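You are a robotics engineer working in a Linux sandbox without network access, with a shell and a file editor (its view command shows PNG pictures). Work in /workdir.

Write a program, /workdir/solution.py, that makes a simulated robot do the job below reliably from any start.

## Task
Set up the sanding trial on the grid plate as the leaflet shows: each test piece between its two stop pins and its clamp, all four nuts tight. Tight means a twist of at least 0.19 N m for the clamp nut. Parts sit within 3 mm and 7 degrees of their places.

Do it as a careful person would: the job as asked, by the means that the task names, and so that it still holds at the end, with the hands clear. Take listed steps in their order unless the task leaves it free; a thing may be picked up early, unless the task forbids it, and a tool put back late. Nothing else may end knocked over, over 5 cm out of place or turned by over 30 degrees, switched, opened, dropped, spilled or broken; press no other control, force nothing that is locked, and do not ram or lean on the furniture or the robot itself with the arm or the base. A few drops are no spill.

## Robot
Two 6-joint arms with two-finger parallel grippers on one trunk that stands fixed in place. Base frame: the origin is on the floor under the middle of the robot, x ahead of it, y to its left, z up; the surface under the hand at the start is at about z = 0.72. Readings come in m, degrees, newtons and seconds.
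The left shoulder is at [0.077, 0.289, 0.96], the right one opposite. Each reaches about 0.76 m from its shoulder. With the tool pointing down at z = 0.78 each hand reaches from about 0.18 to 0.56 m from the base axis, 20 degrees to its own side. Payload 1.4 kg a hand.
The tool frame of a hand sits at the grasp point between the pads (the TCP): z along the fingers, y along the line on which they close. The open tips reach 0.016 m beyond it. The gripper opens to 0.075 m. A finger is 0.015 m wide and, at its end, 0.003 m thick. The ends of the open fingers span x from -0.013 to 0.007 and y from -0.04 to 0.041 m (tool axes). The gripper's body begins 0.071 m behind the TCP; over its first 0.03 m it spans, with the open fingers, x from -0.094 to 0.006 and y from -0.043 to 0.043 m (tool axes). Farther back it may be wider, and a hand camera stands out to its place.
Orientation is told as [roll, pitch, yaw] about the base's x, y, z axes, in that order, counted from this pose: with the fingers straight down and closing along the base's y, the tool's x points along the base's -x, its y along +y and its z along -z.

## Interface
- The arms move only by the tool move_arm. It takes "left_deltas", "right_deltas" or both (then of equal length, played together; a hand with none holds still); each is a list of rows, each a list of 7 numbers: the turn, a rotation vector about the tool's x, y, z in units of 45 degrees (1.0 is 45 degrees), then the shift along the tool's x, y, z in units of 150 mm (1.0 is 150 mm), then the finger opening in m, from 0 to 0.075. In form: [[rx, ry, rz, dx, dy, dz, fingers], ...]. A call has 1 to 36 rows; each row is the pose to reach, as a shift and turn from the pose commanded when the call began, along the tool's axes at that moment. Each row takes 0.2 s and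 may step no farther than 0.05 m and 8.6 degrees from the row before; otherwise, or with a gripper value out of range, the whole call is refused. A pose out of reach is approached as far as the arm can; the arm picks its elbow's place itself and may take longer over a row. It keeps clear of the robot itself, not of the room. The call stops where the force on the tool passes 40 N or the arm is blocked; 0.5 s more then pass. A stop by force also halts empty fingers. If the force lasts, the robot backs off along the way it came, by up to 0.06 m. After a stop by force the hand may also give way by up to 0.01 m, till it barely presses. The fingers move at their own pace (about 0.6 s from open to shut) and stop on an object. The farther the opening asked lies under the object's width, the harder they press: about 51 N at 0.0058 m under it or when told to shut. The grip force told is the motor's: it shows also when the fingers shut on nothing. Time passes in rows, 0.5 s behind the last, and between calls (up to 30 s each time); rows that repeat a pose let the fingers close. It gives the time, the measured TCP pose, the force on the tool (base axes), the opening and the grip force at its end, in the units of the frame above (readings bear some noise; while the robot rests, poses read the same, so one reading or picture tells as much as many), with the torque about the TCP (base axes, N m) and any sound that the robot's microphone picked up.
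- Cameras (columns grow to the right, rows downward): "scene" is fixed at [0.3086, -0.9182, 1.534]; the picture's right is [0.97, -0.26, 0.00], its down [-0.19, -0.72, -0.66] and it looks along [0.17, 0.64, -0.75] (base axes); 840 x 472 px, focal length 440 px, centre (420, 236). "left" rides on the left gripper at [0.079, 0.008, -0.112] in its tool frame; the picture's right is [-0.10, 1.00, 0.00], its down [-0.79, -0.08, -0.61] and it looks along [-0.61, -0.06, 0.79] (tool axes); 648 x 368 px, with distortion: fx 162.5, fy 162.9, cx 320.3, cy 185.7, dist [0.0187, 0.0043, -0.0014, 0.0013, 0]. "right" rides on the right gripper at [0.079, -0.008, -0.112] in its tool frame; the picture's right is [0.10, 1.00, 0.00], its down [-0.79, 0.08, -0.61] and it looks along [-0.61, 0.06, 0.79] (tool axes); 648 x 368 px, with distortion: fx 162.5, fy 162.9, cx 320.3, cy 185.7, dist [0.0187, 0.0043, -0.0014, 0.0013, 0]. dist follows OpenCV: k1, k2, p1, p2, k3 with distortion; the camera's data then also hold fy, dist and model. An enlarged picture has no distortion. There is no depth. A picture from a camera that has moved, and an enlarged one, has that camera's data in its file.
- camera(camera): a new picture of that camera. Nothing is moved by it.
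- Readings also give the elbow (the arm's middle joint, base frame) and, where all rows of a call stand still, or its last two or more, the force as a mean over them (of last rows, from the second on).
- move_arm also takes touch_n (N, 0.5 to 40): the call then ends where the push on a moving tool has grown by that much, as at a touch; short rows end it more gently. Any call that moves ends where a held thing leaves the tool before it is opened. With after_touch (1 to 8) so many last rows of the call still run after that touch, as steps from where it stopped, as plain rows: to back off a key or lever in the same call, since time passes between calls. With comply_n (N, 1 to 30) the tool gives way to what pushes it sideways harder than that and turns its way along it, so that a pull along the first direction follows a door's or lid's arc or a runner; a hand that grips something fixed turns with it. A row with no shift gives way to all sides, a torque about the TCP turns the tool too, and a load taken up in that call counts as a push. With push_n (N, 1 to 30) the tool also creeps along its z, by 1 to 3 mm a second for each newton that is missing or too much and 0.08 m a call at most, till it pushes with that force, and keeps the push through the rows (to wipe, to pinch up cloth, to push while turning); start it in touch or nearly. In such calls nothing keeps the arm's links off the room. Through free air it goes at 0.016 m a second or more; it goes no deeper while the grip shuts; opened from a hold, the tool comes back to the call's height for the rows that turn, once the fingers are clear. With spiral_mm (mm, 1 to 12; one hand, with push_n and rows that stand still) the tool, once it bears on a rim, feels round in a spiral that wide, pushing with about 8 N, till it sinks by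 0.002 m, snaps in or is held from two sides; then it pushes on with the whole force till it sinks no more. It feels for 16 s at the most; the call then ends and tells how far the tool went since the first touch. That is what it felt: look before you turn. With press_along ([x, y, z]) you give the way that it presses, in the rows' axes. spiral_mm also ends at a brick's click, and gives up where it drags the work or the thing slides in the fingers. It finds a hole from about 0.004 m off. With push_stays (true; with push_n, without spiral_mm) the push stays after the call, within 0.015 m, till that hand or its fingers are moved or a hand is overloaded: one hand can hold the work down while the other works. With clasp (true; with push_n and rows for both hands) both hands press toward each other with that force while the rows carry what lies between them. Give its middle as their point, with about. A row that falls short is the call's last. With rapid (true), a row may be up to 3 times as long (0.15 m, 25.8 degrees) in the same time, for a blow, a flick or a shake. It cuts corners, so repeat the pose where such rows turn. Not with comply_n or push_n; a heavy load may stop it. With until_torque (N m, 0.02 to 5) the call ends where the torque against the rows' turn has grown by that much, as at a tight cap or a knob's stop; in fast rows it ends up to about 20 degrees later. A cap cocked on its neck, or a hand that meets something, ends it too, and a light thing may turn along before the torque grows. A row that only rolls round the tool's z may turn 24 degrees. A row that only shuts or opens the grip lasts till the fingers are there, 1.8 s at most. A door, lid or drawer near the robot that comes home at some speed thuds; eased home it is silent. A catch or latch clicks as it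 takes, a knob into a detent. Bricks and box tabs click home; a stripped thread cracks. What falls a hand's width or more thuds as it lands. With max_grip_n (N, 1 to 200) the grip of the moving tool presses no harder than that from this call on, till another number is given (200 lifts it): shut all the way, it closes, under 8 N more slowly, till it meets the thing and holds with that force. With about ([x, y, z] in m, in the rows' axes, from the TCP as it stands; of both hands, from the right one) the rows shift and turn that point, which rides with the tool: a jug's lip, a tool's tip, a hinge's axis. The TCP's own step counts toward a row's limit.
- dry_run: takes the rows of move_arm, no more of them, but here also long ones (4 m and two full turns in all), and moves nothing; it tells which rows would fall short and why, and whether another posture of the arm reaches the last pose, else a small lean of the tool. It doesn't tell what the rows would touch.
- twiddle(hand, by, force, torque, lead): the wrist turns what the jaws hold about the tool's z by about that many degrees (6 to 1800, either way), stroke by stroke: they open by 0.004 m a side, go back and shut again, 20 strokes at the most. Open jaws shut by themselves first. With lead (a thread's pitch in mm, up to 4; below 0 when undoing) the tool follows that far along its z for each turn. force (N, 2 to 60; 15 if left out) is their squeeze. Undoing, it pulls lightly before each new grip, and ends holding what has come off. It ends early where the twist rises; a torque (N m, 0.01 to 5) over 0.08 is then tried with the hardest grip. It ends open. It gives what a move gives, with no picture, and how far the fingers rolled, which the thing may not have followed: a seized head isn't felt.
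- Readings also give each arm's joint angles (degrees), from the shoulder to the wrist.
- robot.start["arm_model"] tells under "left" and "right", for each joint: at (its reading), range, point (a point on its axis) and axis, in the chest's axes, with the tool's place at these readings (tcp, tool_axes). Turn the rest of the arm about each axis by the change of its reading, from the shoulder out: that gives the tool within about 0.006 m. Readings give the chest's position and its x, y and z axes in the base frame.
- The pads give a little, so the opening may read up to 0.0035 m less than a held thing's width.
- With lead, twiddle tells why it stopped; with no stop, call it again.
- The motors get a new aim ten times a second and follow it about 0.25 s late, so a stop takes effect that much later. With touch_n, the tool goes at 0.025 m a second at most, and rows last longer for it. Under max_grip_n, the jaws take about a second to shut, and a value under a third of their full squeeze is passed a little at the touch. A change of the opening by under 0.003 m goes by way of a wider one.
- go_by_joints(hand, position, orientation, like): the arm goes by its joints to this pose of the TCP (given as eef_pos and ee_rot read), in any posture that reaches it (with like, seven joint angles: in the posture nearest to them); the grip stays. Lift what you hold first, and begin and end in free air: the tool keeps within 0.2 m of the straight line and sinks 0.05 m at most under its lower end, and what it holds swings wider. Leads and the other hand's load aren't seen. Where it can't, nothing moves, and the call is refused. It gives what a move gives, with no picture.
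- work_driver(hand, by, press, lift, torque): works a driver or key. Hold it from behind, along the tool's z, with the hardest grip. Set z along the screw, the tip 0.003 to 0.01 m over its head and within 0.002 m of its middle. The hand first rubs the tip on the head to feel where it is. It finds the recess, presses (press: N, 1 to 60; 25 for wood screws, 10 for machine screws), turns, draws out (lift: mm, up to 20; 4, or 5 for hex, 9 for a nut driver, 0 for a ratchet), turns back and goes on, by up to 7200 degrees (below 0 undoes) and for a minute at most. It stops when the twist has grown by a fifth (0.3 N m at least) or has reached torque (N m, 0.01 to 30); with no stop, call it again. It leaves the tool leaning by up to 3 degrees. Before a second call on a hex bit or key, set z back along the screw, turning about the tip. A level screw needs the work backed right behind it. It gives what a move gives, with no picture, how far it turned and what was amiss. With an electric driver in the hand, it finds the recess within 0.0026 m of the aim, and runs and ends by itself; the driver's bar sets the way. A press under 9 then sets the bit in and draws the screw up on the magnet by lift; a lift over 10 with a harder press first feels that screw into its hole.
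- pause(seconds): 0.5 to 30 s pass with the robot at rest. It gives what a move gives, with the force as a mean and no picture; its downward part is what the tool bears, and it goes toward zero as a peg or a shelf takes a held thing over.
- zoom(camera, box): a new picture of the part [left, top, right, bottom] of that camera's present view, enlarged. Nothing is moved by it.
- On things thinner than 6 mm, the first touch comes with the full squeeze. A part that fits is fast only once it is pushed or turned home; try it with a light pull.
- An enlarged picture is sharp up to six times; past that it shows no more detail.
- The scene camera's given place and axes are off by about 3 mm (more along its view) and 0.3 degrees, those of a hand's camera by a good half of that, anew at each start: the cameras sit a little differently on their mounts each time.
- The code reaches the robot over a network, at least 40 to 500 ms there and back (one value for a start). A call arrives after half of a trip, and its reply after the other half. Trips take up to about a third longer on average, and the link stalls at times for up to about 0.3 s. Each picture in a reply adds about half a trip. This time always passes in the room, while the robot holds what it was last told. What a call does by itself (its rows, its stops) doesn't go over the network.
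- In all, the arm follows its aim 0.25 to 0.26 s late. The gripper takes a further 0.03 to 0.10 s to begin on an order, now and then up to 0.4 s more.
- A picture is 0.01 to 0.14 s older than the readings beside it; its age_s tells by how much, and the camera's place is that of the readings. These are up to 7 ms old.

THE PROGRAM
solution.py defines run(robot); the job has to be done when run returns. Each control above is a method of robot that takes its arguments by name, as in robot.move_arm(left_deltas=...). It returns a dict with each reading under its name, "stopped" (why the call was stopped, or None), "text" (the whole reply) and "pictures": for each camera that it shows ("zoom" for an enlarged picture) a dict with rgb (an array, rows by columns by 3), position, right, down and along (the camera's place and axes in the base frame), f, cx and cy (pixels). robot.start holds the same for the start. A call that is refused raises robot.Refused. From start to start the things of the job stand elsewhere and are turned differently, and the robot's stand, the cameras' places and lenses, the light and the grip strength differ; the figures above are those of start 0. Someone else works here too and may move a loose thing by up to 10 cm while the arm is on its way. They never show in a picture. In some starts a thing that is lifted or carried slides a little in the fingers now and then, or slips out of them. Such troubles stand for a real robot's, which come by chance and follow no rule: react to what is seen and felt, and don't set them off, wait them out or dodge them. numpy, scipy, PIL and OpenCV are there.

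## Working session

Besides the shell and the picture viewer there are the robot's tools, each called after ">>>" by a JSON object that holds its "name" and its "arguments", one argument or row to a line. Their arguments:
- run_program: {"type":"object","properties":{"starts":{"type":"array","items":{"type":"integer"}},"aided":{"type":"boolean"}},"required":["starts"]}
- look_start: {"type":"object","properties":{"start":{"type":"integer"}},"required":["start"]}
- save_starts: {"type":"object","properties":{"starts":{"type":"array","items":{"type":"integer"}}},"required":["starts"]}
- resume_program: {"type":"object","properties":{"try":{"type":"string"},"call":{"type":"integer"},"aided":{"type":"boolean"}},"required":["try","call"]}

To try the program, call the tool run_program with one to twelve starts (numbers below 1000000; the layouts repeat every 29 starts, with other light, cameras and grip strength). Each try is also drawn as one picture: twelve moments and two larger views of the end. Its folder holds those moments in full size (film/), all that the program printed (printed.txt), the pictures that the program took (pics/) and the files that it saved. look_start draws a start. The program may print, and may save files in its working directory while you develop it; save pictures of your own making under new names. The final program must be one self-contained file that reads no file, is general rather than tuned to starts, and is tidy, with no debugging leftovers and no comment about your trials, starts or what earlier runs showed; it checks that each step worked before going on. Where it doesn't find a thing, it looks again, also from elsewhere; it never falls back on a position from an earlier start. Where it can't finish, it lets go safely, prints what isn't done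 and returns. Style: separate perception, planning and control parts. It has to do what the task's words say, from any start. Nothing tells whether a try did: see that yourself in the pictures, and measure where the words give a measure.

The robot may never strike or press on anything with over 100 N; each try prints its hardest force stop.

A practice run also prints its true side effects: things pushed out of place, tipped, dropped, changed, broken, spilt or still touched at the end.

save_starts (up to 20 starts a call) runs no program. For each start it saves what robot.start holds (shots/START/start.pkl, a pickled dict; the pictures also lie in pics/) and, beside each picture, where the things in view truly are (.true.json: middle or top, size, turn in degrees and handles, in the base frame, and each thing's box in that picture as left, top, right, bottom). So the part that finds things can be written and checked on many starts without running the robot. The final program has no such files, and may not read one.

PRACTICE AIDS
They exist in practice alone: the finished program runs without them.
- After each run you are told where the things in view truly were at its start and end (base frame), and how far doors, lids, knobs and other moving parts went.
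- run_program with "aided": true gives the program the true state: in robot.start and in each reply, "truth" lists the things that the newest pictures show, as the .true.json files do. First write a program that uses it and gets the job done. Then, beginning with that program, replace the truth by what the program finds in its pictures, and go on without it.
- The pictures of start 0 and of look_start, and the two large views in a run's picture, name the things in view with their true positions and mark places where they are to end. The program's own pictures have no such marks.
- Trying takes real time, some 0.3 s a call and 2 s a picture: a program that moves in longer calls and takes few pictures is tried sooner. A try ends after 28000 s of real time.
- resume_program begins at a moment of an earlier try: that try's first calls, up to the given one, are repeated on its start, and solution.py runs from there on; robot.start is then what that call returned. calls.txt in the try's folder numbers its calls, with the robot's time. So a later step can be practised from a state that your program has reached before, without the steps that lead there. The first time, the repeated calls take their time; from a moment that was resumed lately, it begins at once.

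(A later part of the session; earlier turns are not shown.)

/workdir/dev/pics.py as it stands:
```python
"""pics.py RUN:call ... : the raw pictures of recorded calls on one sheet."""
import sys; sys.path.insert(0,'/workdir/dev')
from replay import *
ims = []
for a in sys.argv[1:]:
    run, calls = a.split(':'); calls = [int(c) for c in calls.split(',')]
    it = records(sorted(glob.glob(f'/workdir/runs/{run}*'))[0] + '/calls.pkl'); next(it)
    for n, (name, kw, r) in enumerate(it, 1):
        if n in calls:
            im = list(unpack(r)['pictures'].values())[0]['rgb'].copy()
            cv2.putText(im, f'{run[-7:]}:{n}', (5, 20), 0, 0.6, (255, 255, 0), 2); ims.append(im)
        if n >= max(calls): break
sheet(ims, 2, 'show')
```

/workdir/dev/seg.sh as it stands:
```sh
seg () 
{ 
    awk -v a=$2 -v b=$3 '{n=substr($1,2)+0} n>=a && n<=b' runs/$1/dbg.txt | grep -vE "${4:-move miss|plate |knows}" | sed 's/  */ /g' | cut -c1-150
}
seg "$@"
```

```bash
cd /workdir && grep -h "left the tool" runs/0*/dbg.txt /dev/null -H | cut -c1-120;  . dev/seg.sh 029_start14 533 545 'plate |knows'; . dev/seg.sh 029_start5 690 703 'plate |knows'; python3 dev/pics.py 033_start0:1262,1314 033_start9:1157,1269,805,1399
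```

```text
runs/017_start12/dbg.txt:#145 200s         >> move_arm {} -> stopped in row 15 (right hand): the held thing left the too
runs/017_start12/dbg.txt:<run_path>.Trouble: the right arm was stopped: stopped in row 15 (right hand): the held thing l
runs/020_start3/dbg.txt:#190 388s         >> move_arm {'until_torque': 0.45, 'max_grip_n': 25} -> stopped in row 29 (rig
runs/020_start3/dbg.txt:#190 388s !! the right arm was stopped: stopped in row 29 (right hand): the held thing left the 
runs/029_start12/dbg.txt:#759 893s         >> move_arm ['stopped in row 6 (right hand): the held thing left the tool; th
runs/029_start14/dbg.txt:#539 594s         >> move_arm ['stopped in row 9 (right hand): the held thing left the tool; th
runs/029_start5/dbg.txt:#699 952s         >> move_arm ['stopped in row 3 (right hand): the held thing left the tool; the
runs/029_start6/dbg.txt:#652 739s         >> move_arm ['stopped in row 2 (right hand): the held thing left the tool; the
runs/032_start12/dbg.txt:#384 464s         >> move_arm ['stopped in row 12 (left hand): the held thing left the tool; th
runs/032_start13/dbg.txt:#298 343s         >> move_arm ['stopped in row 9 (left hand): the held thing left the tool; the
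runs/033_start9/dbg.txt:#1180 1351s         >> move_arm ['stopped in row 10 (right hand): the held thing left the tool; 
runs/033_start9/dbg.txt:#1246 1422s         >> move_arm ['stopped in row 12 (right hand): the held thing left the tool; 
#533 585s move miss [ 0.19 -1.39 0.96 -0.1 0.1 0.53] way 14 [-0.5 3.3 2. ]
#533 585s settle [-0.16 1.39 -0.92 0.1 -0.07 -0.54] [-0.5 3.3 2. ]
#534 586s move miss [ 0.28 -0.9 0.76 0. -0.07 -0.25] way 2 [-0.2 1.3 0.8]
#534 586s settle [-0.29 0.89 -0.75 -0.01 0.06 0.25] [-0.2 1.3 0.8]
#535 586s spot [ 1.5 -0.26 -0.33 0.21 0.05 0.11] 0.71 z -16.4
#536 587s closed 0.0301 [ 0.3 -0.8 0.8]
#537 587s hold [ 0.25 0.43 -1.17 -1.69 1.41 -1.29] 0.81
#538 591s move miss [ 2.48 -2.63 2.27 -0.66 -0.4 -0.21] way 57 [ 2. -4.6 -2.2]
#538 591s lifted 0.0301 [ 2. -4.6 -2.2]
#539 594s >> move_arm ['stopped in row 9 (right hand): the held thing left the tool; the commanded pose is now the measured one']
#540 595s !! the clamp slipped out of the fingers
#540 595s STEP clamp C
#541 596s move miss [ 1.18 -0.43 -0.15 -0.27 -0.02 0.02] way 11 [-1.8 0.3 -0.5]
#543 600s move miss [-2.22 0.36 -0.4 0.23 0.36 0. ] way 22 [-1.9 0. -0.2]
#544 600s leg right final cost 0.3 tilts [0, 0] yaws -45 0 width 31
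#690 938s move miss [ 0.11 0.65 0.39 0.19 0.11 -0.08] way 13 [0.9 0.9 0.3]
#690 938s sink 12 [-0.35 -0.39 12.39 0.17 0.19 -0.04] [0.9 0.9 0.3]
#691 941s move miss [-0.14 0.26 11.9 0.01 0.11 -0.01] way 15 [-1. 0.7 5.4]
#691 941s sink -3 [-0.52 -0.26 8.91 0.17 0.3 -0.08] [-1. 0.7 5.4]
#692 943s move miss [-0.13 0.17 15.61 0.01 0.11 0.09] way 16 [-2.7 -1.6 6.9]
#692 943s sink -7 [-0.68 -0.28 8.64 0.18 0.4 -0.02] [-2.7 -1.6 6.9]
#693 945s move miss [ 0.69 -0.02 0.88 0.09 -0.08 -0.04] way 23 [ 1.4 0. -1.3]
#694 945s hold [ 0.17 0.08 -2.51 -0.79 -5.43 0.51] 0.79
#695 947s move miss [ 1.34 0.95 3.69 0.18 -0.51 0.27] way 6 [-4. -0.8 1.8]
#696 947s line up 7 [ -1.54 -0.57 -10.82 -0.17 0.46 -0.18] [-4. -0.8 1.8]
#697 949s move miss [ 1.28 -0.44 6.98 0.2 -0.08 -0.02] way 8 [-8.7 -1.5 4.1]
#698 949s line up 3 [ -1.06 -0.74 -10.4 -0.22 0.1 -0.09] [-8.7 -1.5 4.1]
#699 952s >> move_arm ['stopped in row 3 (right hand): the held thing left the tool; the commanded pose is now the measured one']
#700 953s !! the clamp slipped out of the fingers
#700 953s STEP clamp C
#701 956s move miss [ 2.21 -4.97 -1.63 -1.01 -0.34 0.08] way 19 [-11.4 -2.9 1.1]
#702 958s move miss [-0.63 -0.63 -1.68 -0.3 0.02 0.3 ] way 20 [ 2.6 0.3 -1.2]
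#703 958s leg right final cost 0.0 tilts [0, 0] yaws -2 0 width 31
```

View /workdir/pics/show.png

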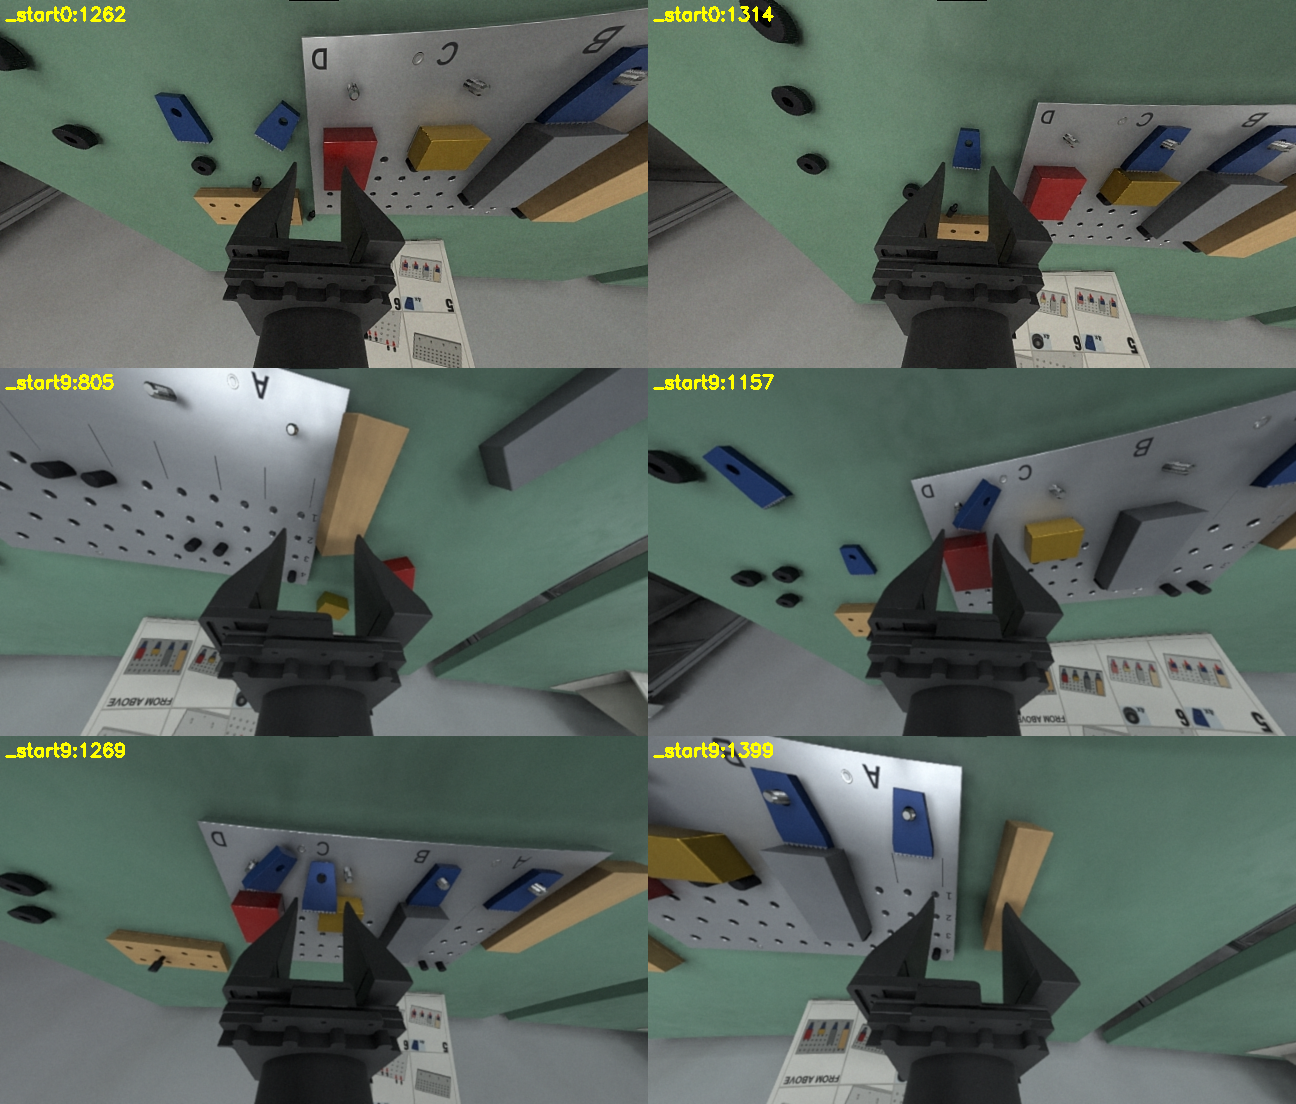

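```bash
cd /workdir && grep -B8 -m1 "left the tool" runs/017_start12/dbg.txt | sed 's/  */ /g' | cut -c1-130; grep -c . runs/017_start12/dbg.txt; grep "STEP\|step" runs/017_start12/dbg.txt | tail -3;  . dev/seg.sh 033_start9 1157 1182 'plate |move miss' | cut -c1-120; . dev/seg.sh 033_start9 1232 1248 'plate |move miss' | cut -c1-120;
```

```text
#139 192s grasp miss [ 0.53 -0.67 -1.89 -0.15 -0.03 0. ] [-0.2 0.3 3.1]
#140 194s move miss [-0.52 0.44 1.84 0.05 0.14 0.03] way 2 [-0.4 0.8 4.7]
#140 194s grasp miss [ 0.56 -0.38 -1.8 -0.05 -0.14 -0.01] [-0.4 0.8 4.7]
#141 195s move miss [-0.53 0.33 1.84 0.04 0.14 0.03] way 2 [-0.1 2.7 4.7]
#141 195s grasp miss [ 0.55 -0.33 -1.8 -0.05 -0.14 -0.03] [-0.1 2.7 4.7]
#142 195s spot [ 0.79 -0.36 -1.66 0.03 -0.04 0.1 ] 0.66 z -23.6
#143 196s closed 0.0338 [2. 1.6 4.2]
#144 196s hold [ 0.87 -0.32 -0.99 -0.11 -0.1 -0.82] 0.71
#145 200s >> move_arm {} -> stopped in row 15 (right hand): the held thing left the tool; the commanded pose is now the measured o
243
    try: step(where); break
    arm.move(shifted(arm.pose, z=15 * MM), arm.raised(arm.pose), step=5 * MM)
#1157 1326s !! DROP clamp 0.35 [ -69.28 -133.36 40.79 1.6 0.8 -14.4 ]
#1157 1326s truth [-63.61 136.23 8.23] {'size': [0.036, 0.049, 0.01], 'yaw': -92.0, 'tilt': 0}
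#1157 1326s truth [-140.01 -350.19 -9.33] {'size': [0.036, 0.049, 0.01], 'yaw': -76.0, 'tilt': 0}
#1157 1326s truth [ -78.54 -129.52 16.76] {'size': [0.036, 0.049, 0.01], 'yaw': -136.0, 'tilt': 40}
#1157 1326s truth [ -25.18 -312.69 -7.68] {'size': [0.036, 0.049, 0.01], 'yaw': -99.0, 'tilt': 0}
#1157 1326s !! the clamp was dropped
#1157 1326s STEP clamp B
#1159 1328s knows clamp [-135.73 -344.94 -10.9 0. 0. 13.6 ] 0.76
#1159 1328s knows clamp [ -21.25 -305.15 -11.04 -0. 0. -8.5 ] 0.61
#1161 1332s knows clamp [-135.73 -344.94 -10.9 0. 0. 13.6 ] 0.76
#1161 1332s knows clamp [ -21.25 -305.15 -11.04 -0. 0. -8.5 ] 0.61
#1163 1337s knows clamp [-135.73 -344.94 -10.9 0. 0. 13.6 ] 0.76
#1163 1337s knows clamp [ -21.25 -305.15 -11.04 -0. 0. -8.5 ] 0.61
#1163 1337s knows clamp [ -77.18 -124.79 5.01 -0. -0. -41.7 ] 0.7
#1163 1337s leg right final cost 2.0 tilts [10, 10] yaws -42 0 width 27 41
#1168 1340s spot [ 2.39 -0.43 -2.47 0. -0.02 -1.34] 0.29 z -2.5
#1168 1340s !! the clamp is not where it was seen
#1168 1340s STEP clamp B
#1168 1340s leg right final cost 2.2 tilts [0, 0] yaws 14 0 width 31 45
#1173 1343s spot [-0.11 -0.18 0.5 0.07 -0.02 0. ] 0.74 z -15.5
#1175 1346s spot [ 1.66 0.07 -1.99 0.05 0.2 -0.02] 0.81 z -17.4
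#1176 1347s settle [-0.95 -0.26 -0.37 0.22 0.04 0.05] [-0.1 0. 1. ]
#1177 1347s spot [-0.2 -0.2 0.07 0.02 0.13 -0.15] 0.83 z -17.4
#1178 1349s closed 0.0311 [-0.9 1.2 1.7]
#1179 1349s hold [ 0.37 0.39 -0.9 -1.65 1.05 -1.36] 0.79
#1180 1351s >> move_arm ['stopped in row 10 (right hand): the held thing left the tool; the commanded pose is now the me
#1181 1352s !! the clamp slipped out of the fingers
#1181 1352s STEP clamp B
#1233 1408s measured clamp [ 0.34 0.13 0.16 0.08 -0.01 -0.77] 0.86
#1233 1408s STEP clamp C
#1233 1408s leg right final cost 0.1 tilts [0, 0] yaws -9 0 width 31 45
#1238 1411s spot [-0.84 -0.03 1.69 0.17 -0.2 0.13] 0.83 z -14.3
#1240 1414s spot [ 2.06 -0.73 -3.27 0.08 0.23 -0.17] 0.81 z -17.6
#1241 1416s settle [ 1.21 -0.16 -1.02 0.05 -0.25 0.18] [-2.1 0.4 0.6]
#1242 1416s settle [ 0.32 -0.25 -0.72 0.05 -0.25 0.18] [-1.7 0.6 0.2]
#1243 1416s spot [0.34 0.5 0.05 0.1 0.16 0.05] 0.84 z -17.5
#1244 1418s closed 0.031 [ 1.7 -0.7 0.2]
#1245 1418s hold [ 1.3 0.4 -0.84 -1.26 1.16 -1.31] 0.85
#1246 1422s >> move_arm ['stopped in row 12 (right hand): the held thing left the tool; the commanded pose is now the me
#1247 1423s !! the clamp slipped out of the fingers
#1247 1423s STEP clamp C
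```

```bash
cd /workdir && ls && wc -l src/* && cat build.sh && cat src/1_geometry.py src/2_parts.py
```

```text
build.sh
dev
pics
runs
shots
solution.py
src
src_bak_021
src_bak_027
src_bak_028
src_bak_031
start0
  110 src/1_geometry.py
  136 src/2_parts.py
  546 src/3_perception.py
  376 src/4_planning.py
  275 src/5_control.py
  510 src/6_job.py
 1953 total
#!/bin/bash
# build.sh [experiment] -> development build; build.sh resume RUN CALL; build.sh final -> the clean program
cd /workdir
if [ "$1" = final ]; then cat src/[1-9]_*.py | grep -v '^ *dbg(' | grep -v ': dbg(' > solution.py
elif [ "$1" = resume ]; then cat src/[1-9]_*.py ${4:+dev/$4.py} dev/recorder.py | sed "s|^RESUME = None|RESUME = ('$(ls -d /workdir/runs/$2*)', $3)|" > solution.py
elif [ -n "$1" ]; then cat src/[1-9]_*.py dev/$1.py dev/recorder.py > solution.py
else cat src/[1-9]_*.py dev/recorder.py > solution.py; fi
python3 -m py_compile solution.py && rm -rf __pycache__
"""Sets up the sanding trial on the grid plate.

All places are kept in the plate's frame: the origin is the middle hole of row 1, x runs
from the studs to the holes, y to the left and z up from the plate's face. The joint
readings only tell roughly where a hand is, so each hand camera keeps measuring its own
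pose against the plate, and every grasp and every fit is lined up by sight.
"""
import copy
from dataclasses import dataclass

import cv2
import numpy as np
from scipy.spatial.transform import Rotation

MM = 0.001
DEG = np.pi / 180


# ======================================================================================
# Geometry
# ======================================================================================

def rot(vector):
    return cv2.Rodrigues(np.asarray(vector, float))[0]


def rotvec(matrix):
    return Rotation.from_matrix(matrix[:3, :3]).as_rotvec()


def frame(position=(0, 0, 0), axes=np.eye(3)):
    pose = np.eye(4)
    pose[:3, :3], pose[:3, 3] = axes, position
    return pose


def level(x, y, z, yaw=0.0):
    return frame((x, y, z), rot((0, 0, yaw)))


def inv(pose):
    return frame(-pose[:3, :3].T @ pose[:3, 3], pose[:3, :3].T)


def apply(pose, points):
    return np.asarray(points, float) @ pose[:3, :3].T + pose[:3, 3]


def shifted(pose, x=0.0, y=0.0, z=0.0):
    return frame((x, y, z)) @ pose


def slid(pose, eye, height):
    """A pose moved along the line of sight to a height."""
    ray = (pose - eye)[:3, 3]
    return shifted(pose, *ray * (height - pose[2, 3]) / ray[2])


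def nudge(twist, pivot):
    """The motion that turns by twist[3:] about the pivot and then shifts by twist[:3]."""
    turn = rot(twist[3:6])
    return frame(pivot + twist[:3] - turn @ pivot, turn)


def twist_between(start, end, pivot):
    motion = end @ inv(start)
    return np.r_[apply(motion, pivot) - pivot, rotvec(motion)]


def twist_map(pose, pivot):
    """Turns small motions along and about a pose's own axes into twists about the pivot."""
    axes = pose[:3, :3]
    lever = np.cross(axes.T, pivot - pose[:3, 3]).T
    return np.block([[axes, lever], [np.zeros((3, 3)), axes]])


def distance(a, b):
    return np.linalg.norm(a[:2, 3] - b[:2, 3])


def yaw_of(pose):
    return np.arctan2(-pose[0, 1], pose[1, 1])


def lean_of(pose):
    return np.arccos(np.clip(pose[2, 2], -1, 1))


def wrap(angle, period=2 * np.pi):
    return (angle + period / 2) % period - period / 2


def tool_axes(yaw, tilt):
    """Fingers down with the camera behind them, tilted tips forward and turned by yaw."""
    return rot((0, 0, yaw)) @ rot((0, -tilt, 0)) @ np.diag([-1.0, 1.0, -1.0])


def prism(outline, bottom, top):
    return np.array([(x, y, z) for z in (bottom, top) for x, y in outline]) * MM


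def box(length, width, bottom, top):
    return prism([(i * length / 2, j * width / 2) for i in (-1, 1) for j in (-1, 1)], bottom, top)


def cylinder(diameter, bottom, top):
    turns = np.arange(32) * np.pi / 16
    return prism(np.c_[np.cos(turns), np.sin(turns)] * diameter / 2, bottom, top)


# ======================================================================================
# The parts, and where the leaflet puts them
# ======================================================================================

@dataclass(frozen=True, eq=False)
class Kind:
    """A sort of part: convex solids in its own frame, and how to tell it and to hold it."""
    name: str
    colour: str
    solids: tuple
    symmetry: float = 0.0      # smallest turn that leaves it looking the same; 0 if round
    holds: tuple = ()          # a point between the pads, the line on which they close and the width, in mm
    mass: float = 0.03
    faces: tuple = ()          # further outlines that show, each with the colour inside it
    leans: tuple = (0,)        # the angles, in degrees, at which it can rest on a level

    @property
    def vivid(self):
        return self.colour not in ("black", "grey")

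    @property
    def corners(self):
        return np.concatenate(self.solids)

    @property
    def size(self):
        return np.ptp(self.corners, axis=0)

    @property
    def middle(self):
        return self.corners.min(0) + self.size / 2

    def resting(self, lean=0):
        """Its pose when it rests at this lean with its middle over the origin."""
        axes = rot((0, lean * DEG, 0))
        return frame((*-(axes @ self.middle)[:2], -(self.corners @ axes[2]).min()), axes)


@dataclass(eq=False)
class Thing:
    kind: Kind
    pose: np.ndarray
    score: float = 1.0         # how well it matched when it was last seen
    seated: bool = False       # whether its stem is out of sight in a hole

    @property
    def solids(self):
        return [apply(self.pose, solid) for solid in self.kind.solids[:1 if self.seated else None]]

    @property
    def corners(self):
        return np.concatenate(self.solids)

    @property
    def middle(self):
        return apply(self.pose, self.kind.middle)

    @property
    def upright(self):
        return lean_of(self.pose) < 20 * DEG

    @property
    def symmetry(self):
        return self.kind.symmetry or (0.0 if abs(self.pose[2, 2]) > 0.94 else 2 * np.pi)

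    def is_under(self, point):
        corners = self.corners[:, :2].astype(np.float32)
        return cv2.pointPolygonTest(cv2.convexHull(corners), (float(point[0]), float(point[1])), False) > 0

    def turned_from(self, pose):
        return wrap(yaw_of(self.pose) - yaw_of(pose), self.symmetry) if self.symmetry else 0.0


def test_piece(name, colour, length, mass):
    holds = [((0, 0, 13), (0, 1, 0), 50), ((0, 0, 13), (1, 0, 0), length)]
    bevelled = np.r_[box(length, 48.4, 0.8, 27.2), box(length - 1.6, 50, 0.8, 27.2), box(length - 1.6, 48.4, 0, 28)]
    return Kind(name + " test piece", colour, (bevelled,), np.pi, tuple(hold for hold in holds if hold[2] < 70), mass)


def round_holds(height, width):
    return tuple(((0, 0, height), (np.cos(a), np.sin(a), 0), width) for a in np.arange(0, 180, 15) * DEG)


BEECH = test_piece("beech", "wood", 132, 0.13)
PRIMED = test_piece("primed", "grey", 100, 0.15)
BRASS = test_piece("brass", "yellow", 36, 0.42)
LACQUERED = test_piece("lacquered", "red", 68, 0.1)
PIN = Kind("stop pin", "black", (np.r_[cylinder(12.9, 0, 15.2), cylinder(11.4, 0, 16)],
                                 np.r_[cylinder(7.9, -10, 0), cylinder(4.5, -12, 0)]),
           holds=round_holds(9.5, 13), leans=(90, 180))
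CLAMP_OUTLINE = [(-14.9, -10.8), (23.8, -17.8), (32.6, -17.8), (32.6, 17.8), (23.8, 17.8), (-14.9, 10.8)]
CLAMP = Kind("clamp", "blue", (prism(CLAMP_OUTLINE, 0, 10),), 2 * np.pi,
             (((-7, 0, 6), (0, 1, 0), 27), ((3, 0, 6), (0, 1, 0), 31), ((26, 0, 6), (0, 1, 0), 36),
              ((9.5, 0, 6), (1, 0, 0), 49)), 0.06,
             ((prism(CLAMP_OUTLINE, 10, 10), "blue"), (cylinder(9, 9.4, 9.4), "not blue")))
NUT = Kind("nut", "black", (np.r_[cylinder(25, 4.8, 15), cylinder(23.5, 4.8, 15.6)], cylinder(16, 0, 4.8)),
           holds=round_holds(9.5, 25), leans=(0, 47, 90, 180))
RACK = Kind("pin rack", "wood", (box(80, 160, 0, 21),), np.pi)
RACK_SEATS = [level(x * MM, y * MM, RACK.size[2]) for x in (-20, 20) for y in (60, 20, -20, -60)]

TABLE_HEIGHT = 0.72
TABLE = -16 * MM
PITCH = 32 * MM
PLATE_NEAR, PLATE_FAR, PLATE_SIDE = -110.2 * MM, 118.2 * MM, 184.4 * MM
PLATE = Kind("grid plate", "steel", (box(228.4, 368.8, -16, 0) + (4 * MM, 0, 0),))
HOLES = np.array([(row * PITCH, column * PITCH, -0.6 * MM) for row in range(4) for column in range(-5, 6)])
LETTERS = np.array([(-98.1, 116.3, 0), (-97.8, 21, 0), (-97.8, -74.6, 0), (-98.1, -171.4, 0)]) * MM
STUD = Kind("stud", "steel", (cylinder(8, 0, 20),))
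STUD_X = -77.9 * MM

# Each station's letter, its middle line, the row of its pins and its test piece.
STATIONS = (("A", 4.5 * PITCH, 4, BEECH), ("B", 1.5 * PITCH, 3, PRIMED),
            ("C", -1.5 * PITCH, 1, BRASS), ("D", -4.5 * PITCH, 2, LACQUERED))
PIECES = tuple(piece for *_, piece in STATIONS)
STUD_FEET = np.array([(STUD_X, y, 0) for _, y, _, _ in STATIONS])


@dataclass(frozen=True, eq=False)
class Step:
    letter: str
    kind: Kind
    place: np.ndarray


def leaflet_steps():
    """All that is to be done, in the leaflet's order."""
    pins, pieces, clamps, nuts = [], [], [], []
    for letter, y, row, piece in STATIONS:
        x = (row - 1) * PITCH
        pins += [Step(letter, PIN, level(x, y + side * PITCH / 2, 0)) for side in (1, -1)]
        pieces.append(Step(letter, piece, level(x - (PIN.size[0] + piece.size[0]) / 2, y, 0)))
        clamps.append(Step(letter, CLAMP, level(STUD_X, y, 0)))
        nuts.append(Step(letter, NUT, level(STUD_X, y, CLAMP.size[2])))
    return pins + pieces + clamps + nuts
```

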